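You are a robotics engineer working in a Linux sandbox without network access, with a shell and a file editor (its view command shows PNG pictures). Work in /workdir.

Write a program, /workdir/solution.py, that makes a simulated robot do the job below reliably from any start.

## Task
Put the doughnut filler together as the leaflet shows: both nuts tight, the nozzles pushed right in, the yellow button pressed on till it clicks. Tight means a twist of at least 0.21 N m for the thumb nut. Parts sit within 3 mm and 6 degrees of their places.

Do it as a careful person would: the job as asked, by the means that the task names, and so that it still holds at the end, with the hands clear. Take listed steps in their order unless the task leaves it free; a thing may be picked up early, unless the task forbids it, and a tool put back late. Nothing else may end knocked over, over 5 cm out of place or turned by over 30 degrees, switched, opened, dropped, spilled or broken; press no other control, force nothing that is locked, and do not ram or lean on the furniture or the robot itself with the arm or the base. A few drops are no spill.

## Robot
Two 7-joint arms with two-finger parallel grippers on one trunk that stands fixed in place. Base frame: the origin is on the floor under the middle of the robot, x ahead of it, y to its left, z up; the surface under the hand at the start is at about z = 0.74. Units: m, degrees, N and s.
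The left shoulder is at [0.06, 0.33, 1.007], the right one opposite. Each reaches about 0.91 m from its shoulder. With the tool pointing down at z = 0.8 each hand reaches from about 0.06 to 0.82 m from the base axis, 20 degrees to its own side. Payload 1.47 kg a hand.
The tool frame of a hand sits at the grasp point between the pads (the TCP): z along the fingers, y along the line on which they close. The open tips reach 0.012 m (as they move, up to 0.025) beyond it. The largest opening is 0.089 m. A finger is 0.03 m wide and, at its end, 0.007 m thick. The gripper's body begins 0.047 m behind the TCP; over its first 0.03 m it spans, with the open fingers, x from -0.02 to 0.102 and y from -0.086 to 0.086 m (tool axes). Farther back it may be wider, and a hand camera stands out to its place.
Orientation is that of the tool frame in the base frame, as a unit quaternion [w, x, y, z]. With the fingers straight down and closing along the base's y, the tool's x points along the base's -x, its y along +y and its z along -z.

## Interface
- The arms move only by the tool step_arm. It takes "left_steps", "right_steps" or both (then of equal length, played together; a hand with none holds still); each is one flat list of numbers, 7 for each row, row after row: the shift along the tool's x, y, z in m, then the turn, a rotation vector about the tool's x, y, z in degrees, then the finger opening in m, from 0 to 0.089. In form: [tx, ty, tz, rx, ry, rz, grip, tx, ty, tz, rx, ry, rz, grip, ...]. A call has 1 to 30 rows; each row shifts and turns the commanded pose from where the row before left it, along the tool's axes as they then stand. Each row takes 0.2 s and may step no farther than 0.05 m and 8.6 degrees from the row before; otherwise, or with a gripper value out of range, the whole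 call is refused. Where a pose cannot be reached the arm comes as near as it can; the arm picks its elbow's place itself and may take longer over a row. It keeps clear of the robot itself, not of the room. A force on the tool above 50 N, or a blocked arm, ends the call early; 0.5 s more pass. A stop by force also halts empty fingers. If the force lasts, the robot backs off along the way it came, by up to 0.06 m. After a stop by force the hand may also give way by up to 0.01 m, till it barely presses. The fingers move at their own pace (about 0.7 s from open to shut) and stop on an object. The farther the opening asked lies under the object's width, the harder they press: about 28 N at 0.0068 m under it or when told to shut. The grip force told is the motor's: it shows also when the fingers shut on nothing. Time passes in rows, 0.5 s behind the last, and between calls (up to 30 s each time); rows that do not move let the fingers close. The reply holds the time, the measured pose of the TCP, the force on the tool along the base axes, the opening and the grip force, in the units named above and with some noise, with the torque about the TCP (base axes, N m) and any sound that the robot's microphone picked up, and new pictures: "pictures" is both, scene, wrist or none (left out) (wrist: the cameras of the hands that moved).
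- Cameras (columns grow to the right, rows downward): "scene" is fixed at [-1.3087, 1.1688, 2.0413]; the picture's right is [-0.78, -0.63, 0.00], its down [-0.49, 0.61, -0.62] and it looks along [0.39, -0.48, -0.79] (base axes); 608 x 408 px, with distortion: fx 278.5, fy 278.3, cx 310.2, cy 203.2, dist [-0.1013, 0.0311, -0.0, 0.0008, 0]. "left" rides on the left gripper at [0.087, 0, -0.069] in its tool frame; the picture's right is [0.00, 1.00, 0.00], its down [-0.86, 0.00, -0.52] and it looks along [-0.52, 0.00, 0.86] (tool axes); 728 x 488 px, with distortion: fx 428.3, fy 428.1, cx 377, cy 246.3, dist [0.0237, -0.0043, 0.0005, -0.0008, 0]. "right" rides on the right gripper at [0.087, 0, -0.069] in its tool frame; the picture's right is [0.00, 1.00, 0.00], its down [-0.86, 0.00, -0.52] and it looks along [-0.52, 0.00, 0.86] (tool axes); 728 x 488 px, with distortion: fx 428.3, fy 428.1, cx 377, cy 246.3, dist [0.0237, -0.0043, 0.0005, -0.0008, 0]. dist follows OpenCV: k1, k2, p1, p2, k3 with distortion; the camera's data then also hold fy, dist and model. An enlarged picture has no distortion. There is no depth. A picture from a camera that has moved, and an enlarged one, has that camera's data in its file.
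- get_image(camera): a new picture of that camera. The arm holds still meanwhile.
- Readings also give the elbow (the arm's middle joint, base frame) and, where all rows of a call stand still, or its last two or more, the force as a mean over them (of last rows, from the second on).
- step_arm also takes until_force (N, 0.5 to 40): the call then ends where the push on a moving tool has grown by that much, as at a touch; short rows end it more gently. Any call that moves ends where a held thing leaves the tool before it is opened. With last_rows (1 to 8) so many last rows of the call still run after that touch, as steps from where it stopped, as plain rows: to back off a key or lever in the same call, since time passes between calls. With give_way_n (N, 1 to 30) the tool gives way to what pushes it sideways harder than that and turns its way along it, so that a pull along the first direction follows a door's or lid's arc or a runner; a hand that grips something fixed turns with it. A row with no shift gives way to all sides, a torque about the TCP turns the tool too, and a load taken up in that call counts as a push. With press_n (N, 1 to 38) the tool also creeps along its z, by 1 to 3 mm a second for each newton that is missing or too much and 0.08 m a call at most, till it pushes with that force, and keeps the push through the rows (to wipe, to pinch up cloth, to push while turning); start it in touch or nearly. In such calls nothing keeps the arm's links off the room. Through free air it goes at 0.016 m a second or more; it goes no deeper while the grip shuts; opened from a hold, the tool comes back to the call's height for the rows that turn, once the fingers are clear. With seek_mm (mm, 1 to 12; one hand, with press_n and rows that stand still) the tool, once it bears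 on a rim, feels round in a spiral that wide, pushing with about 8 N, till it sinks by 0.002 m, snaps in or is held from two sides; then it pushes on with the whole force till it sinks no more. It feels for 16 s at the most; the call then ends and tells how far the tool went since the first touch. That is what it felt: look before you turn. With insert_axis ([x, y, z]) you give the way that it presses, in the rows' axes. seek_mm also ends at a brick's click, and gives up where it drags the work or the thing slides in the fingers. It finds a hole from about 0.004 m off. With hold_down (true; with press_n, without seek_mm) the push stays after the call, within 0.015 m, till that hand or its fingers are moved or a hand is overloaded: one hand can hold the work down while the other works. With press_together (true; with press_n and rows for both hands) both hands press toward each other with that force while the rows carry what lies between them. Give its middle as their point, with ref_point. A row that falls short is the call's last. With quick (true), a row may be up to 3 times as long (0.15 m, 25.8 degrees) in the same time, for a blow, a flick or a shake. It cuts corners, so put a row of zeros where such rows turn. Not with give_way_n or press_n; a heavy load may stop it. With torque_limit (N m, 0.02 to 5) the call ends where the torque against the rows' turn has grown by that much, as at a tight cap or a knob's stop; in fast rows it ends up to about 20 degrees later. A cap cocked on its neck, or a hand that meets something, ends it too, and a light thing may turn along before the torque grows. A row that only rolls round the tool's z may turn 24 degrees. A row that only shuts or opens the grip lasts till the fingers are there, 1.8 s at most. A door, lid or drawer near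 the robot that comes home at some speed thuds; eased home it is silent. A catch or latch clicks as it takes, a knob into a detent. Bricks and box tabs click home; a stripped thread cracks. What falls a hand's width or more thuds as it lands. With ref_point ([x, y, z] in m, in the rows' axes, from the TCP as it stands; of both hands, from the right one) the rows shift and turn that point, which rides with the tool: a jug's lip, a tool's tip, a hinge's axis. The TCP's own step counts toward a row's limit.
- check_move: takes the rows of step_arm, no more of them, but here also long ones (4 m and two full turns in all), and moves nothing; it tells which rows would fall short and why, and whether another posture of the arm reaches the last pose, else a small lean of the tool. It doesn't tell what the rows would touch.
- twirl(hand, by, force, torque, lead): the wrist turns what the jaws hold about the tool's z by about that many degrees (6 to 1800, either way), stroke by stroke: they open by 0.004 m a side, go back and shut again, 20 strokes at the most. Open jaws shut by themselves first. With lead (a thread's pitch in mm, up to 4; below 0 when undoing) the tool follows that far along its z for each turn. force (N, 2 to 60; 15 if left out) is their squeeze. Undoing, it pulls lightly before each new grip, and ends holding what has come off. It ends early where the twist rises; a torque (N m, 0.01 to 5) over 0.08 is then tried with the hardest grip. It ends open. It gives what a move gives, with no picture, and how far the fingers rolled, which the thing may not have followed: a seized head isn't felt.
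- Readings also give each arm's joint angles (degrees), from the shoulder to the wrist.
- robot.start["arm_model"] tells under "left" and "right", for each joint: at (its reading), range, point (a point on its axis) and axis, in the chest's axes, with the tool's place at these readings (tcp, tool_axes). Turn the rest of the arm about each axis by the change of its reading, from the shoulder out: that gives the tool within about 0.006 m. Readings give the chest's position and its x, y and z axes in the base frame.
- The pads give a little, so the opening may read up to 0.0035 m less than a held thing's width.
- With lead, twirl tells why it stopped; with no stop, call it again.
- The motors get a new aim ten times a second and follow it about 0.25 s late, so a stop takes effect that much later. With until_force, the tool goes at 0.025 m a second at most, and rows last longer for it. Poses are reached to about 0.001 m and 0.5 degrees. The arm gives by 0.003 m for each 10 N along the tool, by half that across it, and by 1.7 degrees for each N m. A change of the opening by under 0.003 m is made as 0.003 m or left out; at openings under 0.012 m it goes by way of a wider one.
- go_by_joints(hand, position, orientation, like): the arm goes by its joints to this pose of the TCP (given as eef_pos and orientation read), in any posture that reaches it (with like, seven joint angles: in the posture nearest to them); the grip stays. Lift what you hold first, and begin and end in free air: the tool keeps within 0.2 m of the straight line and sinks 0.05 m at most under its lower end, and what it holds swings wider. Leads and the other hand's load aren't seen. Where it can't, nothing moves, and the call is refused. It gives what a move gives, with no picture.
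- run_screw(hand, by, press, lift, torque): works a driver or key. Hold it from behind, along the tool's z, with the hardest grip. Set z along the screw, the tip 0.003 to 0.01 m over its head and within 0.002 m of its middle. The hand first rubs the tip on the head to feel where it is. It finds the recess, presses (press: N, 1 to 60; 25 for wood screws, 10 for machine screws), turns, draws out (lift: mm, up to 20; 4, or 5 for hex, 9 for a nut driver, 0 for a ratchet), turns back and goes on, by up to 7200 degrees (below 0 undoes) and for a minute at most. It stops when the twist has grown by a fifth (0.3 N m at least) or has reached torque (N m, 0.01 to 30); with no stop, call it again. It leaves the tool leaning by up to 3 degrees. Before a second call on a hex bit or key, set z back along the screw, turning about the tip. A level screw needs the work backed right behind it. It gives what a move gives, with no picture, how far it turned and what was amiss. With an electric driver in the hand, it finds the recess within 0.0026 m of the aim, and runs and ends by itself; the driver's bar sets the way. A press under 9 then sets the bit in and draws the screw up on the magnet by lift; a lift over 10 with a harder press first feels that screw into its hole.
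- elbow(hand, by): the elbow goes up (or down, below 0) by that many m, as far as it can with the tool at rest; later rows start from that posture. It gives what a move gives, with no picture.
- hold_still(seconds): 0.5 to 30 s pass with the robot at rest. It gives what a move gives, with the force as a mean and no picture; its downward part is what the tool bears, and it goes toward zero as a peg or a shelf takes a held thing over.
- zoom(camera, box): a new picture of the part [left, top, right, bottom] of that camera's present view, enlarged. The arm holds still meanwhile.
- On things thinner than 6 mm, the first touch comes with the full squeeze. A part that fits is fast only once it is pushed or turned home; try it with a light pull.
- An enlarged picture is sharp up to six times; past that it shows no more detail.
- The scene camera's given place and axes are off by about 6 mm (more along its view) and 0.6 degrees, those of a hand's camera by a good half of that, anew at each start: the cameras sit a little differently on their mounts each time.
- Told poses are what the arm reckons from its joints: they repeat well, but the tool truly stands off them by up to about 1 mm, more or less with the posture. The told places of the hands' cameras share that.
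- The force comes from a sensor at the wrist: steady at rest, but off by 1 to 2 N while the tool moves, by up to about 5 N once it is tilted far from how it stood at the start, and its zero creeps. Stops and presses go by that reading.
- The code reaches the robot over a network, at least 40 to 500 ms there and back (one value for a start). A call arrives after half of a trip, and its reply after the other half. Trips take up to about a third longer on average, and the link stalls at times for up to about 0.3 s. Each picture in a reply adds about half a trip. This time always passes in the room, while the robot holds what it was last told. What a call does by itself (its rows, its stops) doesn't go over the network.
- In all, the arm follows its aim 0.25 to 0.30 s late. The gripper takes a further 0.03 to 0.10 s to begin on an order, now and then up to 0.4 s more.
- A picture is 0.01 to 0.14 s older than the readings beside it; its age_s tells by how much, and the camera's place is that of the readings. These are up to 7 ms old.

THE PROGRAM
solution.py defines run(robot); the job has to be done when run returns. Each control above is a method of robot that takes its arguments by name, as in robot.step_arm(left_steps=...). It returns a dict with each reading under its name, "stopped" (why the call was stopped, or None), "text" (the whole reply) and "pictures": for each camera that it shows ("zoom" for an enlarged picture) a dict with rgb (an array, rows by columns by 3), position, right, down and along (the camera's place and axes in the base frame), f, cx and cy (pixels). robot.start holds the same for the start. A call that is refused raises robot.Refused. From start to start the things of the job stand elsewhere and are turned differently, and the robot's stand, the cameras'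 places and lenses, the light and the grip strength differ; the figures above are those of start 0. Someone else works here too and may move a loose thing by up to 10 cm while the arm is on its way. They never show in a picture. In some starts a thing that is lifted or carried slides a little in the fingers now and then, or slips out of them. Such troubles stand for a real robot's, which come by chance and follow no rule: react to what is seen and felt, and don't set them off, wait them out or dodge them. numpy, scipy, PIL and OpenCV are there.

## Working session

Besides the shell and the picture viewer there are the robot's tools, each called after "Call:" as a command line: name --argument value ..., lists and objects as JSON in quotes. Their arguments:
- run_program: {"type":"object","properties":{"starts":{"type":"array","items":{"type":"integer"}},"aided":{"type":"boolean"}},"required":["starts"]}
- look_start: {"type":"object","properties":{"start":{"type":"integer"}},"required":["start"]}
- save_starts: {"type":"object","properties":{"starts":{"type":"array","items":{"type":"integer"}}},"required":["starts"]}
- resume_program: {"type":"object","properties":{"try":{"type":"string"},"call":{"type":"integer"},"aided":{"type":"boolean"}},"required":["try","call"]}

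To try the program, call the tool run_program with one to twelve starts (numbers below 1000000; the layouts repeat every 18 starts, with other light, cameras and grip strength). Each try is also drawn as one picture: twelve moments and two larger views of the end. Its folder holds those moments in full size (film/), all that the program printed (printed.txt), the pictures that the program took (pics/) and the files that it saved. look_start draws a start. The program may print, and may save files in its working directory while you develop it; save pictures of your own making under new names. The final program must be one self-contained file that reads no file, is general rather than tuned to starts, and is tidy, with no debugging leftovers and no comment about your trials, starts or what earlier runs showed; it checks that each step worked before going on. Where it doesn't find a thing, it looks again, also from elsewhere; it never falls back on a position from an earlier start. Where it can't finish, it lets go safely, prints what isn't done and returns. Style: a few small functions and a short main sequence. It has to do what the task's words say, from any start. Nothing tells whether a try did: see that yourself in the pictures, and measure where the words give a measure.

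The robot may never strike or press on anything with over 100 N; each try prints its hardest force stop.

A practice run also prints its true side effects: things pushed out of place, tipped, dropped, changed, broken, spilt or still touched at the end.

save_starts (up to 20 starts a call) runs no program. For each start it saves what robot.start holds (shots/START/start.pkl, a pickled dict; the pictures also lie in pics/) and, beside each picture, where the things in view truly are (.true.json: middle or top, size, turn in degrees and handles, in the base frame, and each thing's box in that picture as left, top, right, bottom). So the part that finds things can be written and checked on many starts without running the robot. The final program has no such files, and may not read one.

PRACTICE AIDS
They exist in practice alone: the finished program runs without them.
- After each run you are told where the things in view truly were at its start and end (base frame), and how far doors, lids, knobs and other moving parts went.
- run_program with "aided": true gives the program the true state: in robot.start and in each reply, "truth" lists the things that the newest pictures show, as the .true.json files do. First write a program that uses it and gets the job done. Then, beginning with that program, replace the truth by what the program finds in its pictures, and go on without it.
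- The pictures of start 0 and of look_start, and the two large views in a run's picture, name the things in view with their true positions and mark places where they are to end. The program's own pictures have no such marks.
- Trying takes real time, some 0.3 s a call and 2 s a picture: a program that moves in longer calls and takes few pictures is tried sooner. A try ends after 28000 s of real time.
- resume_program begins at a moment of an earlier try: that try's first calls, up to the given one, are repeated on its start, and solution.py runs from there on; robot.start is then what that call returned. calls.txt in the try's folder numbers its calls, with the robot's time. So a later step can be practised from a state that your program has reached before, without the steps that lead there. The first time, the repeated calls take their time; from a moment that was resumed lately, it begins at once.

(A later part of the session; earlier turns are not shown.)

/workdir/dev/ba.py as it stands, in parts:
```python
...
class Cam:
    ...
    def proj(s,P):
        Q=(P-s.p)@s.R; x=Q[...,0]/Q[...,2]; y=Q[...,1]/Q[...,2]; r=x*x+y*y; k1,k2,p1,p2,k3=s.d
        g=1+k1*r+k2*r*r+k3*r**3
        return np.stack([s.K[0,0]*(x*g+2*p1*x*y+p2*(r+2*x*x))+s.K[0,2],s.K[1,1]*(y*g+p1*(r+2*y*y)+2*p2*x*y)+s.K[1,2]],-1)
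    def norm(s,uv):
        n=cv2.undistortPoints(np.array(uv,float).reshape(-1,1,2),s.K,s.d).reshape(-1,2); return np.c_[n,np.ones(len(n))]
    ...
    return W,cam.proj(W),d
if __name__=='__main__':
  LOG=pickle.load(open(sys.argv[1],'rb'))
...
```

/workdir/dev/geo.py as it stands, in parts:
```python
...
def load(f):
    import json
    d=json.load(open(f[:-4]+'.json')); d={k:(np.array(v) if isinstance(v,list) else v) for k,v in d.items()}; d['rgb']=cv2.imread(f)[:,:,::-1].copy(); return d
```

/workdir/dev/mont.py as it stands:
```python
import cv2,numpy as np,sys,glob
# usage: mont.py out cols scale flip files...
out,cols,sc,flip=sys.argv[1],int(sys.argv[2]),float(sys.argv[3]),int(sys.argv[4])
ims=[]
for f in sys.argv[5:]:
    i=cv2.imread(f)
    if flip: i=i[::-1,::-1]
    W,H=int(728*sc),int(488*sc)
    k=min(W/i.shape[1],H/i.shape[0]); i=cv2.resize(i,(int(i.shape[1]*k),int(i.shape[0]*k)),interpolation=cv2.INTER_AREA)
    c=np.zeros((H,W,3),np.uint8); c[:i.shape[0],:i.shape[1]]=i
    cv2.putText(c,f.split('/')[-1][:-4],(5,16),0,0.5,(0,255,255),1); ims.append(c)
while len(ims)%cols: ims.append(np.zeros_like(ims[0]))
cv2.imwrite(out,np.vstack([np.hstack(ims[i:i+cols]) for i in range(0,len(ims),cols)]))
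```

View /workdir/runs/009_start13/film.png

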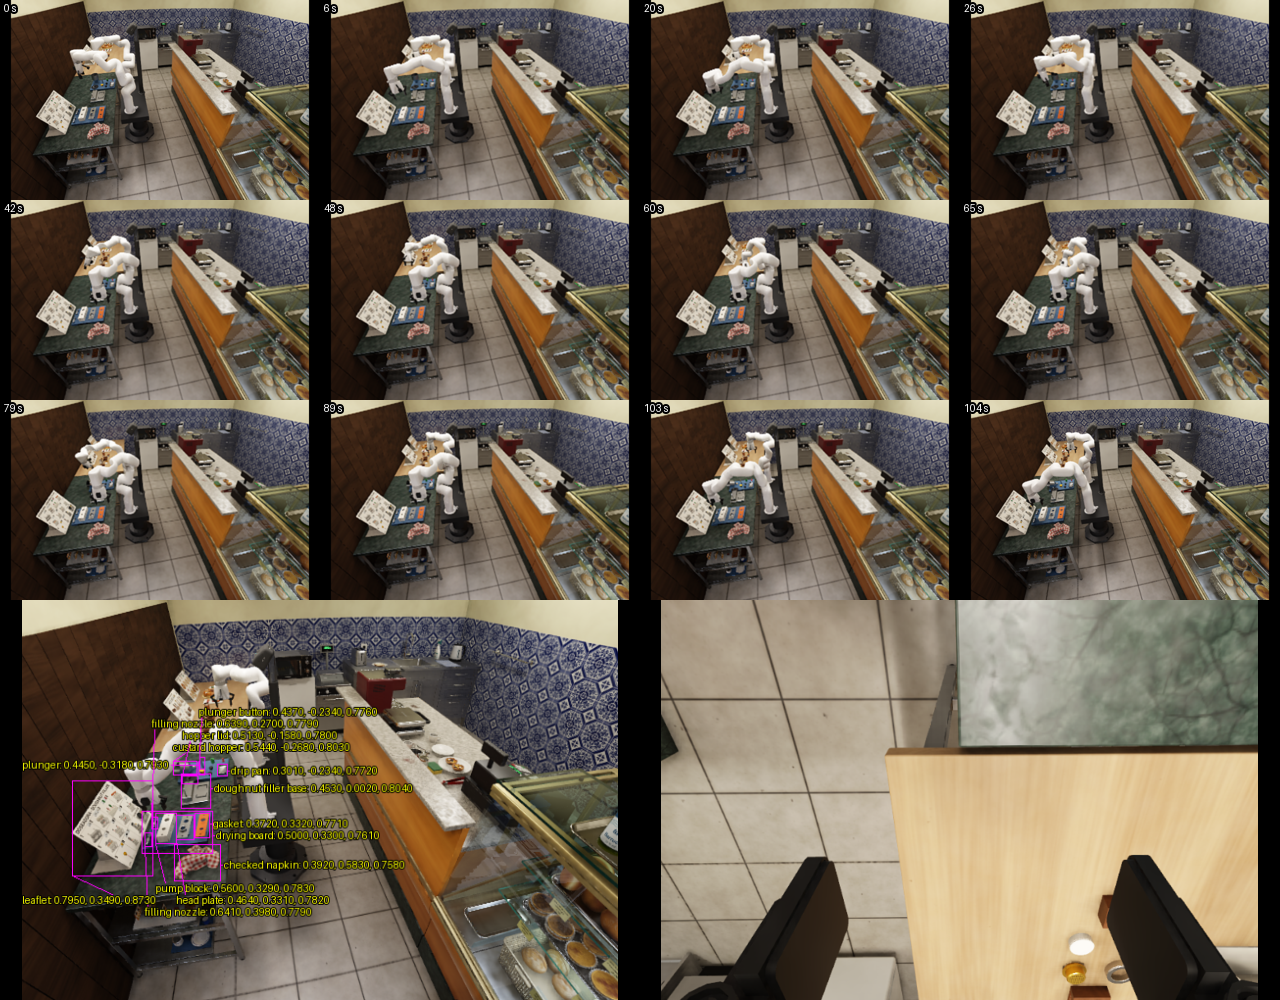

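```bash
cd /workdir; P=runs/009_start13/pics; python3 dev/mont.py dev/a.png 3 0.75 1 $P/050_right.png $P/057_right.png $P/065_right.png $P/073_right.png $P/079_right.png $P/083_right.png $P/092_left.png $P/096_left.png $P/102_left.png; python3 dev/mont.py dev/b.png 4 0.6 1 $P/05[1-489]_zoom.png $P/06[016-9]_zoom.png $P/07[45]_zoom.png $P/08[0456]_zoom.png
```

```text
(no output)
```

View /workdir/dev/a.png

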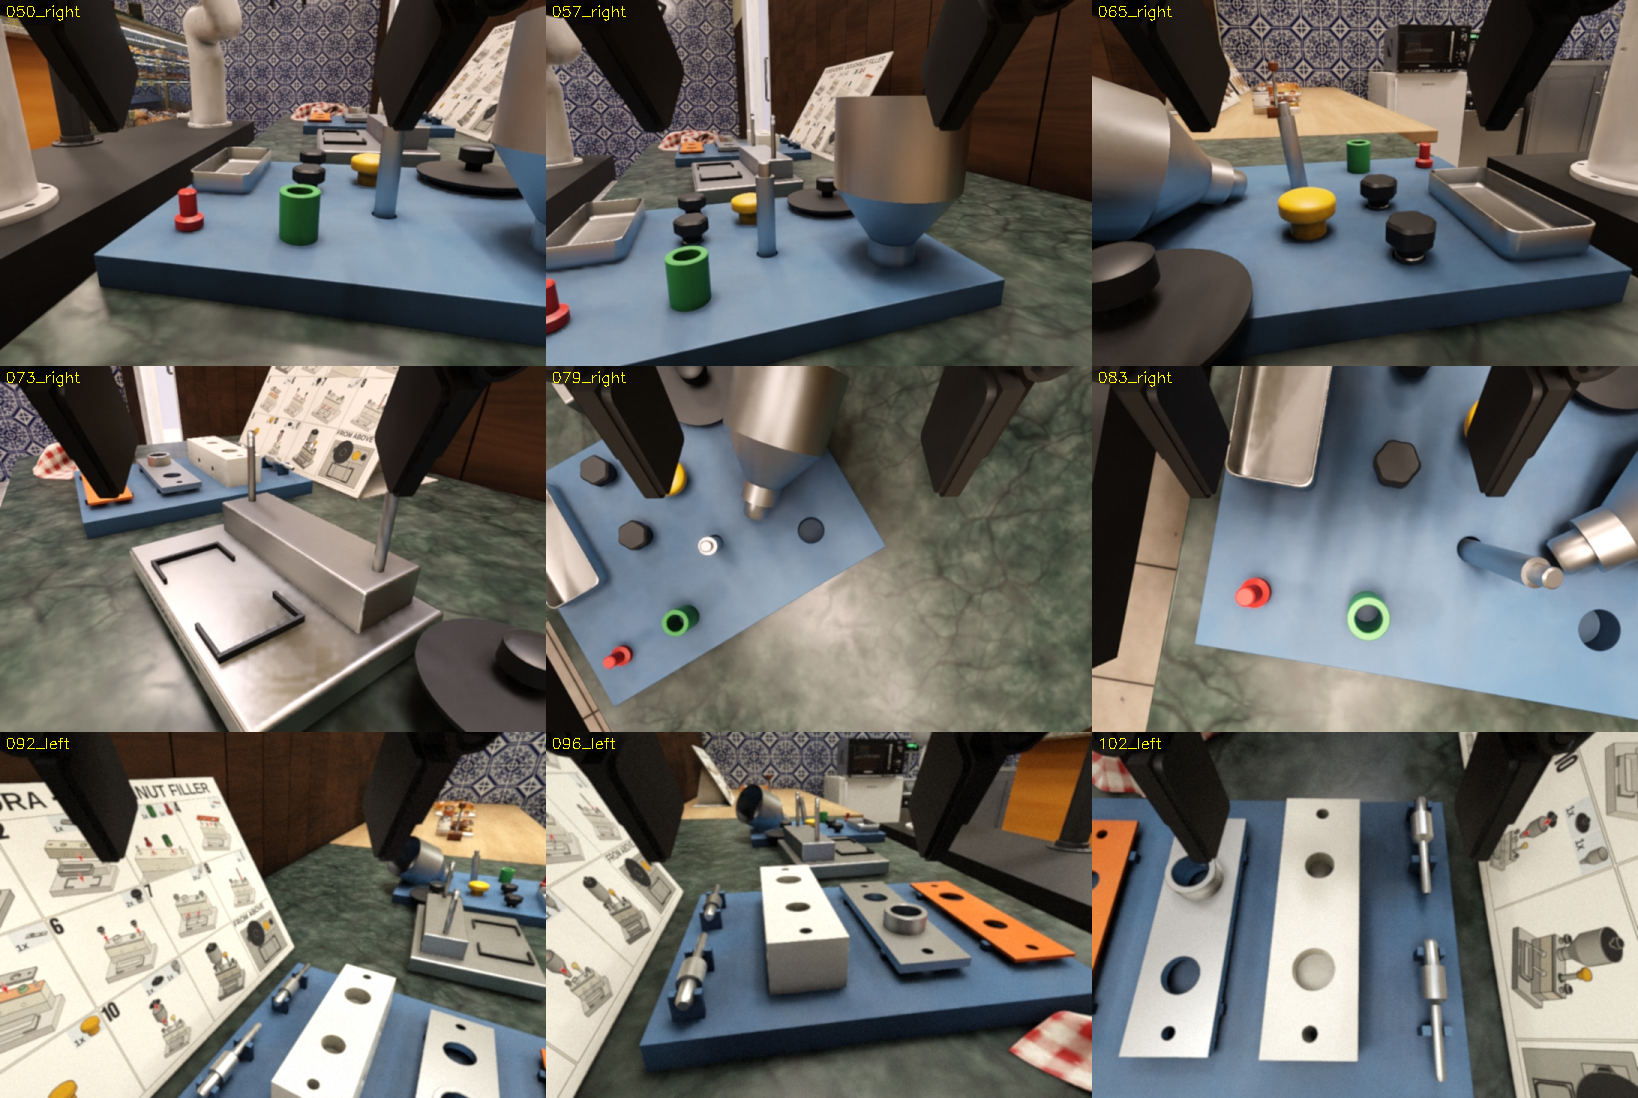

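View /workdir/dev/b.png

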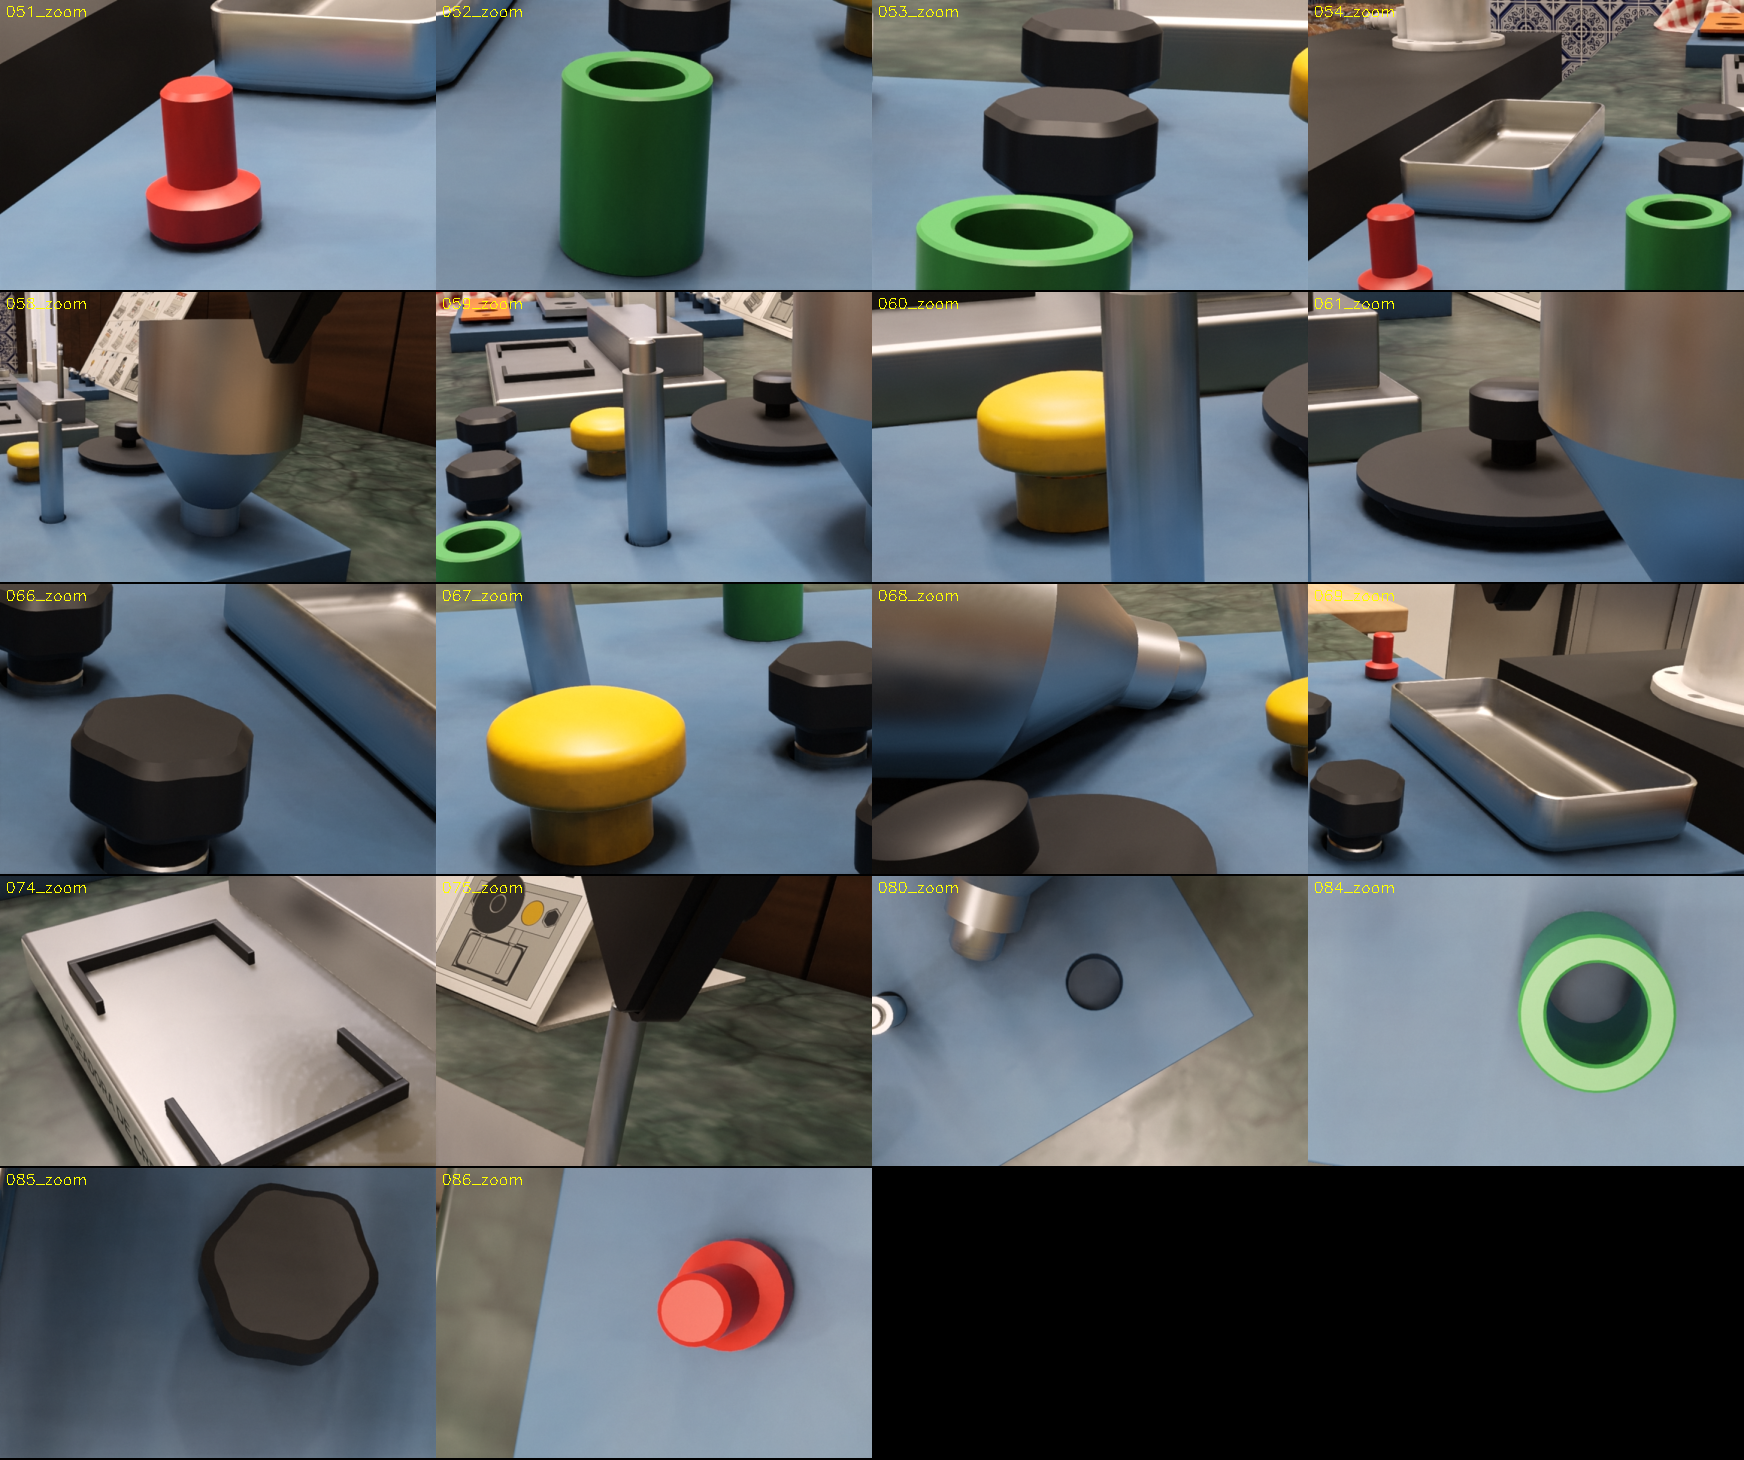

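```bash
cd /workdir; cat > dev/m1.py <<'EOF'
import pickle,sys
L=pickle.load(open('runs/009_start13/log.pkl','rb'))
pickle.dump([e for e in L[:12]],open('dev/cal13.pkl','wb'))
for i,e in enumerate(L): print(i,e['hand'],e['zoom'],e['pic']['rgb'].shape, end='; ')
EOF
python3 dev/m1.py; time python3 dev/ba.py dev/cal13.pkl; P=runs/009_start13/pics; python3 dev/mont.py dev/a.png 4 0.6 1 $P/004_left.png $P/007_left.png $P/011_left.png $P/015_left.png $P/018_left.png $P/022_left.png $P/027_right.png $P/030_right.png $P/034_right.png $P/038_right.png $P/041_right.png $P/045_right.png
```

```text
0 left False (488, 728, 3); 1 left False (488, 728, 3); 2 left False (488, 728, 3); 3 left False (488, 728, 3); 4 left False (488, 728, 3); 5 left False (488, 728, 3); 6 right False (488, 728, 3); 7 right False (488, 728, 3); 8 right False (488, 728, 3); 9 right False (488, 728, 3); 10 right False (488, 728, 3); 11 right False (488, 728, 3); 12 right False (488, 728, 3); 13 right True (485, 728, 3); 14 right True (485, 728, 3); 15 right True (485, 728, 3); 16 right True (485, 728, 3); 17 right False (488, 728, 3); 18 right True (485, 728, 3); 19 right True (485, 728, 3); 20 right True (485, 728, 3); 21 right True (485, 728, 3); 22 right False (488, 728, 3); 23 right True (485, 728, 3); 24 right True (485, 728, 3); 25 right True (485, 728, 3); 26 right True (485, 728, 3); 27 right False (488, 728, 3); 28 right True (485, 728, 3); 29 right True (485, 728, 3); 30 right False (488, 728, 3); 31 right True (485, 728, 3); 32 right False (488, 728, 3); 33 right True (485, 728, 3); 34 right True (485, 728, 3); 35 right True (485, 728, 3); 36 left False (488, 728, 3); 37 left True (485, 728, 3); 38 left False (488, 728, 3); 39 left True (485, 728, 3); 40 left True (485, 728, 3); 41 left False (488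, 728, 3); 42 left True (485, 728, 3); 43 left True (485, 728, 3); 44 left True (485, 728, 3); told mount [ 8.56282240e-02 -2.43737887e-05 -6.83331301e-02] [-24.36201874 -24.42533192  87.51253473]
told mount [ 0.08515356  0.00031487 -0.06849411] [-24.37268421 -24.46072145  87.54725628]
left 12 535
[-2.99 -0.99 -1.76] [ 0.055 -0.172  0.197] 0.7339425406098047 med 0.9990591397659732 []
[ 27.05 -35.94 387.16] [ -0.592   3.18  -15.165] 0.7599558327456574 med 0.0016325143170625722 [  22.4 -129.4  -11.5  -29.4  140.5   -0.6  -85.7   -0.     0.3   -0.
    0.    -0.    -0.  -235.6   -6.6   16.7   -0.   -39.2]
told mount [ 0.08689688 -0.00016717 -0.06942993] [-24.38819619 -24.370955    87.5354735 ]
told mount [ 8.68052541e-02 -1.62781725e-05 -6.98010573e-02] [-24.26768876 -24.30785137  87.57770608]
right 15 3190
[-2.74  3.09 -0.25] [-0.121  0.004  0.184] 0.7386703041615554 med 0.3959132834773782 []
[98.32 -3.96 11.25] [-0.023 -0.346  0.269] 1.1383890011703692 med 0.0009388615186123328 [ 7.860e+01  1.920e+01  1.000e-01 -0.000e+00 -2.605e+02  5.000e-01
 -1.336e+02  0.000e+00 -1.000e-01 -2.216e+02 -8.130e+01  2.000e-01
 -1.816e+02 -0.000e+00 -4.000e-01  0.000e+00 -3.086e+02 -2.000e-01]
real	0m5.976s
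user	0m9.332s
sys	0m0.531s
```

View /workdir/dev/a.png

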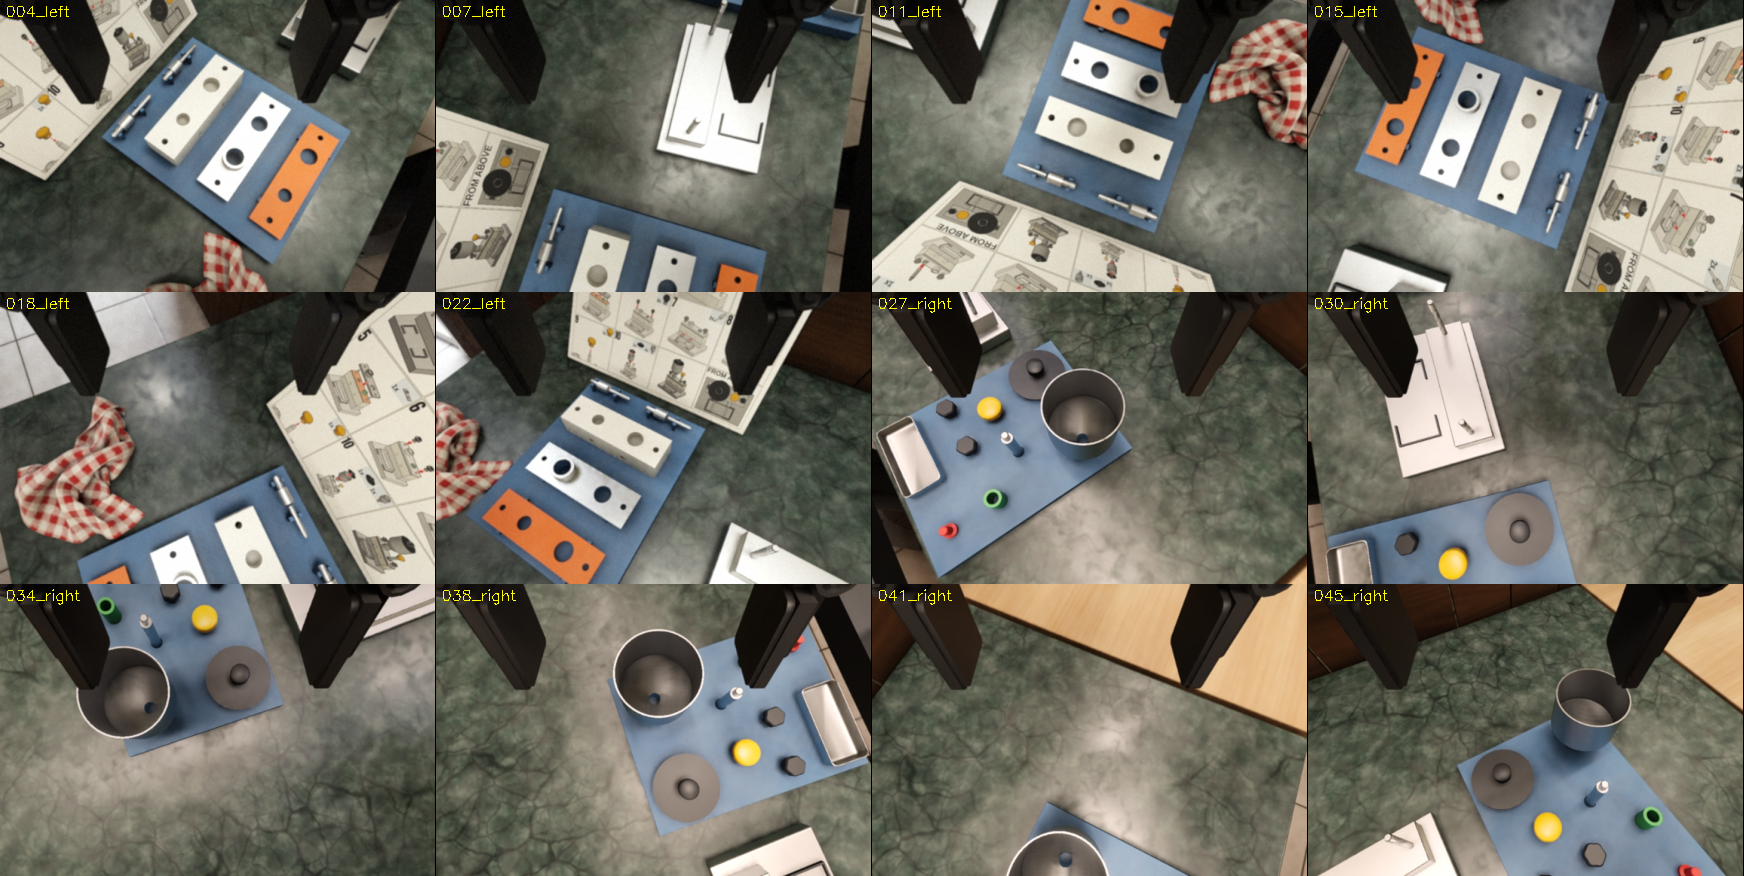

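```bash
cd /workdir; cat > dev/m2.py <<'EOF'
import sys; sys.path.insert(0,'dev')
from ba import *
L=pickle.load(open('runs/009_start13/log.pkl','rb'))
CORR={'right':np.r_[np.array([-2.74,3.09-0.5,-1.7])/1000,np.radians([-0.121,0.004,0.184])],'left':np.r_[np.array([-5,1,-8.8])/1000,np.radians([0.058,-0.021,0.26])]}
def prof(k,c,W,z0,z1,res):
    cam=Cam(L[k]['pic'],CORR[L[k]['hand']]); c=np.array(c)/1000
    d=c-cam.p[:2]; d/=np.linalg.norm(d); ex=np.array([d[1],-d[0],0])
    X,Z=np.meshgrid(np.arange(-W,W,res),np.arange(z1,z0,-res))
    P=np.r_[c,0]+X[...,None]*ex/1000+Z[...,None]*np.array([0,0,1])/1000; uv=cam.proj(P).astype(np.float32)
    im=cv2.remap(cam.rgb,uv[...,0],uv[...,1],cv2.INTER_CUBIC)[:,:,::-1].copy()
    im=(255*(im/255.)**0.7).astype(np.uint8)
    st=2 if W<30 else 5
    for z in range(int(z0),int(z1)):
        if (z-762)%st==0:
            for x in range(-int(W),int(W)):
                if x%st==0: cv2.circle(im,(int((x+W)/res),int((z1-z)/res)),1 if (x%10 or (z-762)%10) else 2,(255,255,255) if (x%10 or (z-762)%10) else (0,255,255),-1)
        if (z-762)%10==0: cv2.putText(im,str(z-762),(0,int((z1-z)/res)),0,0.5,(0,255,255),1)
    return im
def row(ims):
    H=max(i.shape[0] for i in ims); return np.hstack([np.pad(i,((0,H-i.shape[0]),(0,4),(0,0))) for i in ims])
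if __name__=='__main__':
    a=row([prof(13,[289,-375.5],14,757,795,0.065),prof(14,[364,-376],16,757,797,0.065),prof(15,[366,-281],18,757,795,0.065)])
    b=row([prof(20,[425,-248],22,757,795,0.075),prof(19,[425,-328],12,800,847,0.075),prof(21,[522,-230],52,752,805,0.16)])
    W=max(a.shape[1],b.shape[1]); cv2.imwrite('dev/a.png',np.vstack([np.pad(i,((0,4),(0,W-i.shape[1]),(0,0))) for i in (a,b)]))
    cv2.imwrite('dev/b.png',row([prof(18,[519,-370],55,752,897,0.16)]))
EOF
python3 dev/m2.py
```

```text
(no output)
```

View /workdir/dev/a.png

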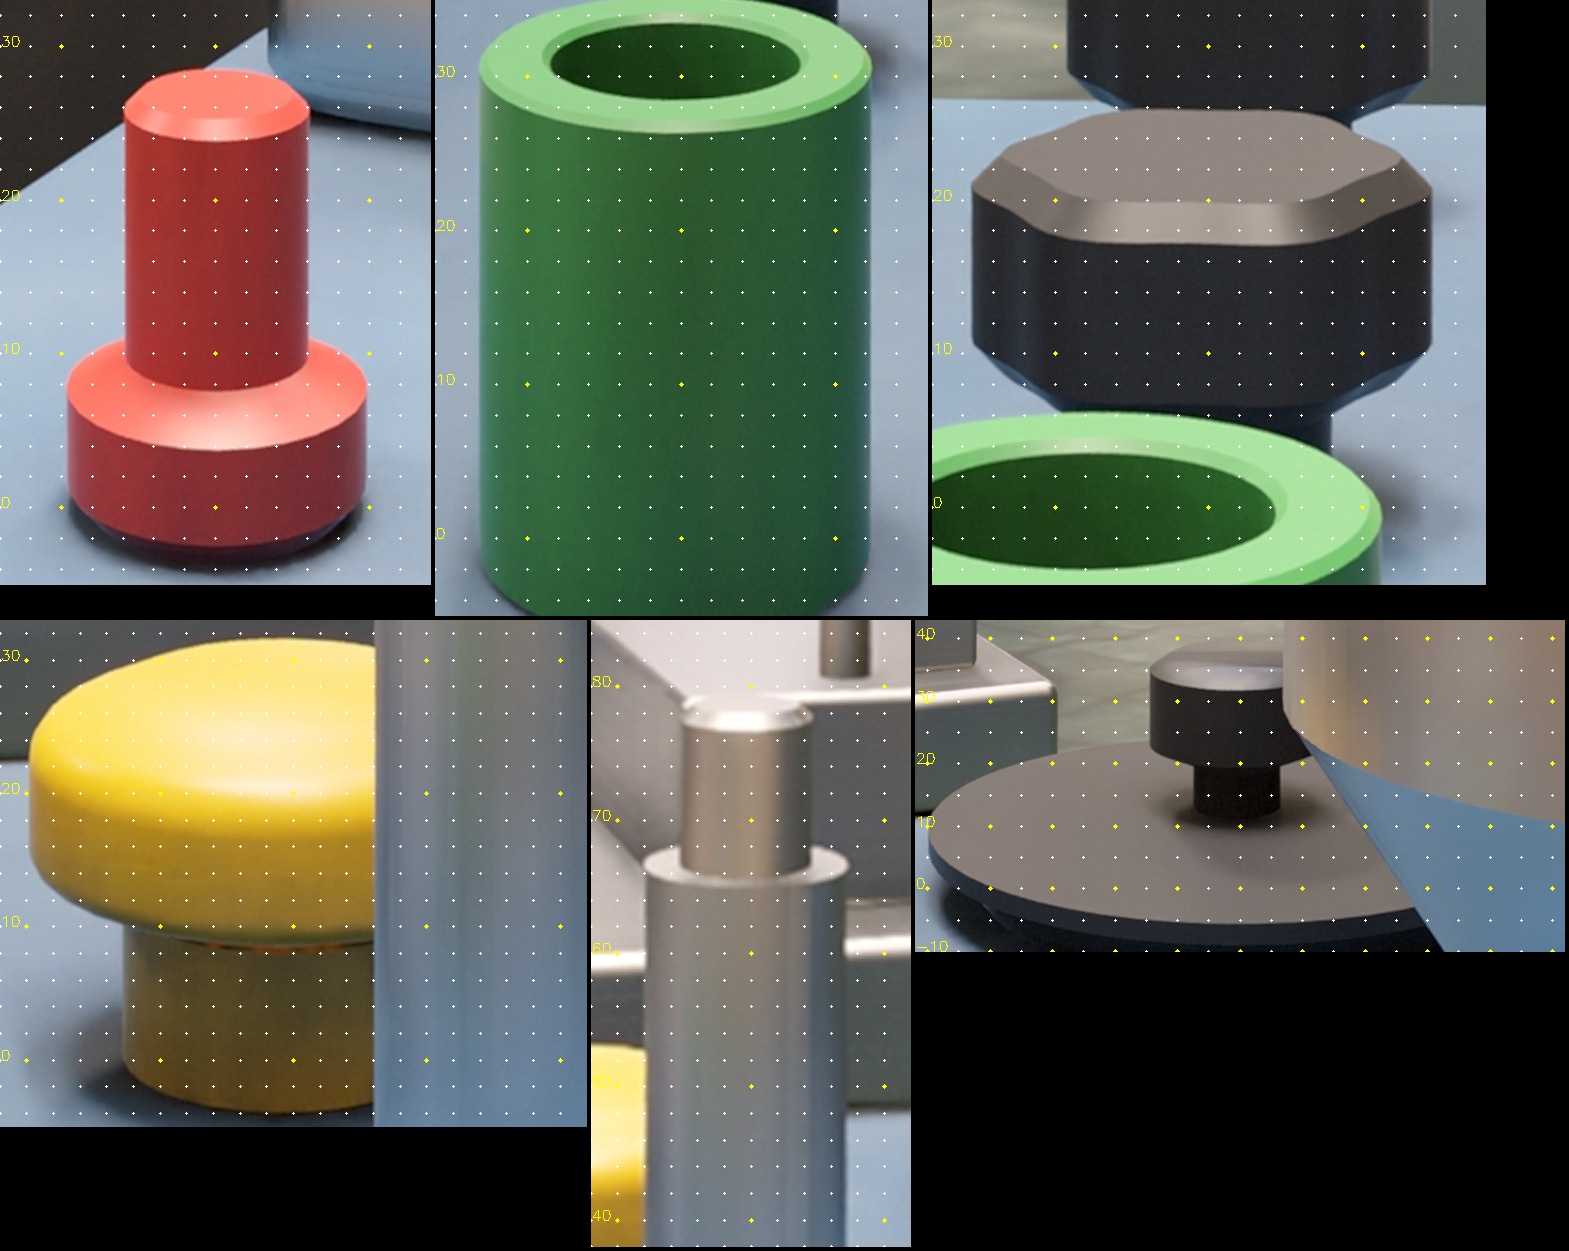

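View /workdir/dev/b.png

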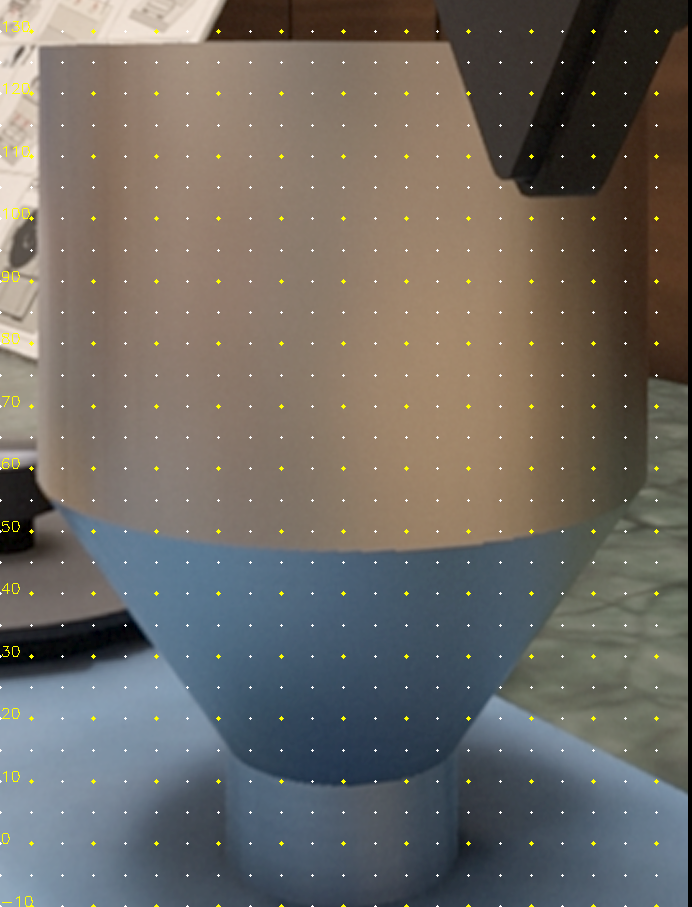

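```bash
cd /workdir; cat > dev/m3.py <<'EOF'
import sys; sys.path.insert(0,'dev')
from m2 import *
def Rz(a): return Rot.from_euler('z',a,degrees=True).as_matrix()
def pl(k,o,yaw,W,H,res,st=2,ey=None):
    cam=Cam(L[k]['pic'],CORR[L[k]['hand']]); R=Rz(yaw); ex=R[:,0]; ey=R[:,1] if ey is None else np.array(ey)
    X,Y=np.meshgrid(np.arange(-W,W,res),np.arange(H,-H,-res))
    P=(np.array(o)+X[...,None]*ex+Y[...,None]*ey)/1000; uv=cam.proj(P).astype(np.float32)
    im=cv2.remap(cam.rgb,uv[...,0],uv[...,1],cv2.INTER_CUBIC)[:,:,::-1].copy()
    for y in range(-int(H),int(H)):
        for x in range(-int(W),int(W)):
            if x%st==0 and y%st==0: cv2.circle(im,(int((x+W)/res),int((H-y)/res)),1 if (x%10 or y%10) else (2 if x or y else 4),(0,0,255) if (x%10 or y%10) else (0,255,255),-1)
    return im
if __name__=='__main__':
    a=row([pl(44,[641,398,779],-91,50,14,0.07)])
    b=row([pl(42,[560.6,363,804],-91,20,20,0.08),pl(43,[559.3,289,804],-91,20,20,0.08),pl(31,[533,-335,775],0,30,20,0.08)])
    c=row([cv2.resize(L[k]['pic']['rgb'][::-1,::-1,::-1],None,fx=0.7,fy=0.7) for k in (37,39,40)])
    W=max(a.shape[1],b.shape[1]); cv2.imwrite('dev/a.png',np.vstack([np.pad(i,((0,4),(0,W-i.shape[1]),(0,0))) for i in (a,b,c)]))
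    for k in (42,43): print(Cam(L[k]['pic'],CORR['left']).p)
EOF
python3 dev/m3.py
```

```text
[0.58510237 0.24998223 1.00317309]
[0.58510243 0.24998271 1.00317318]
```

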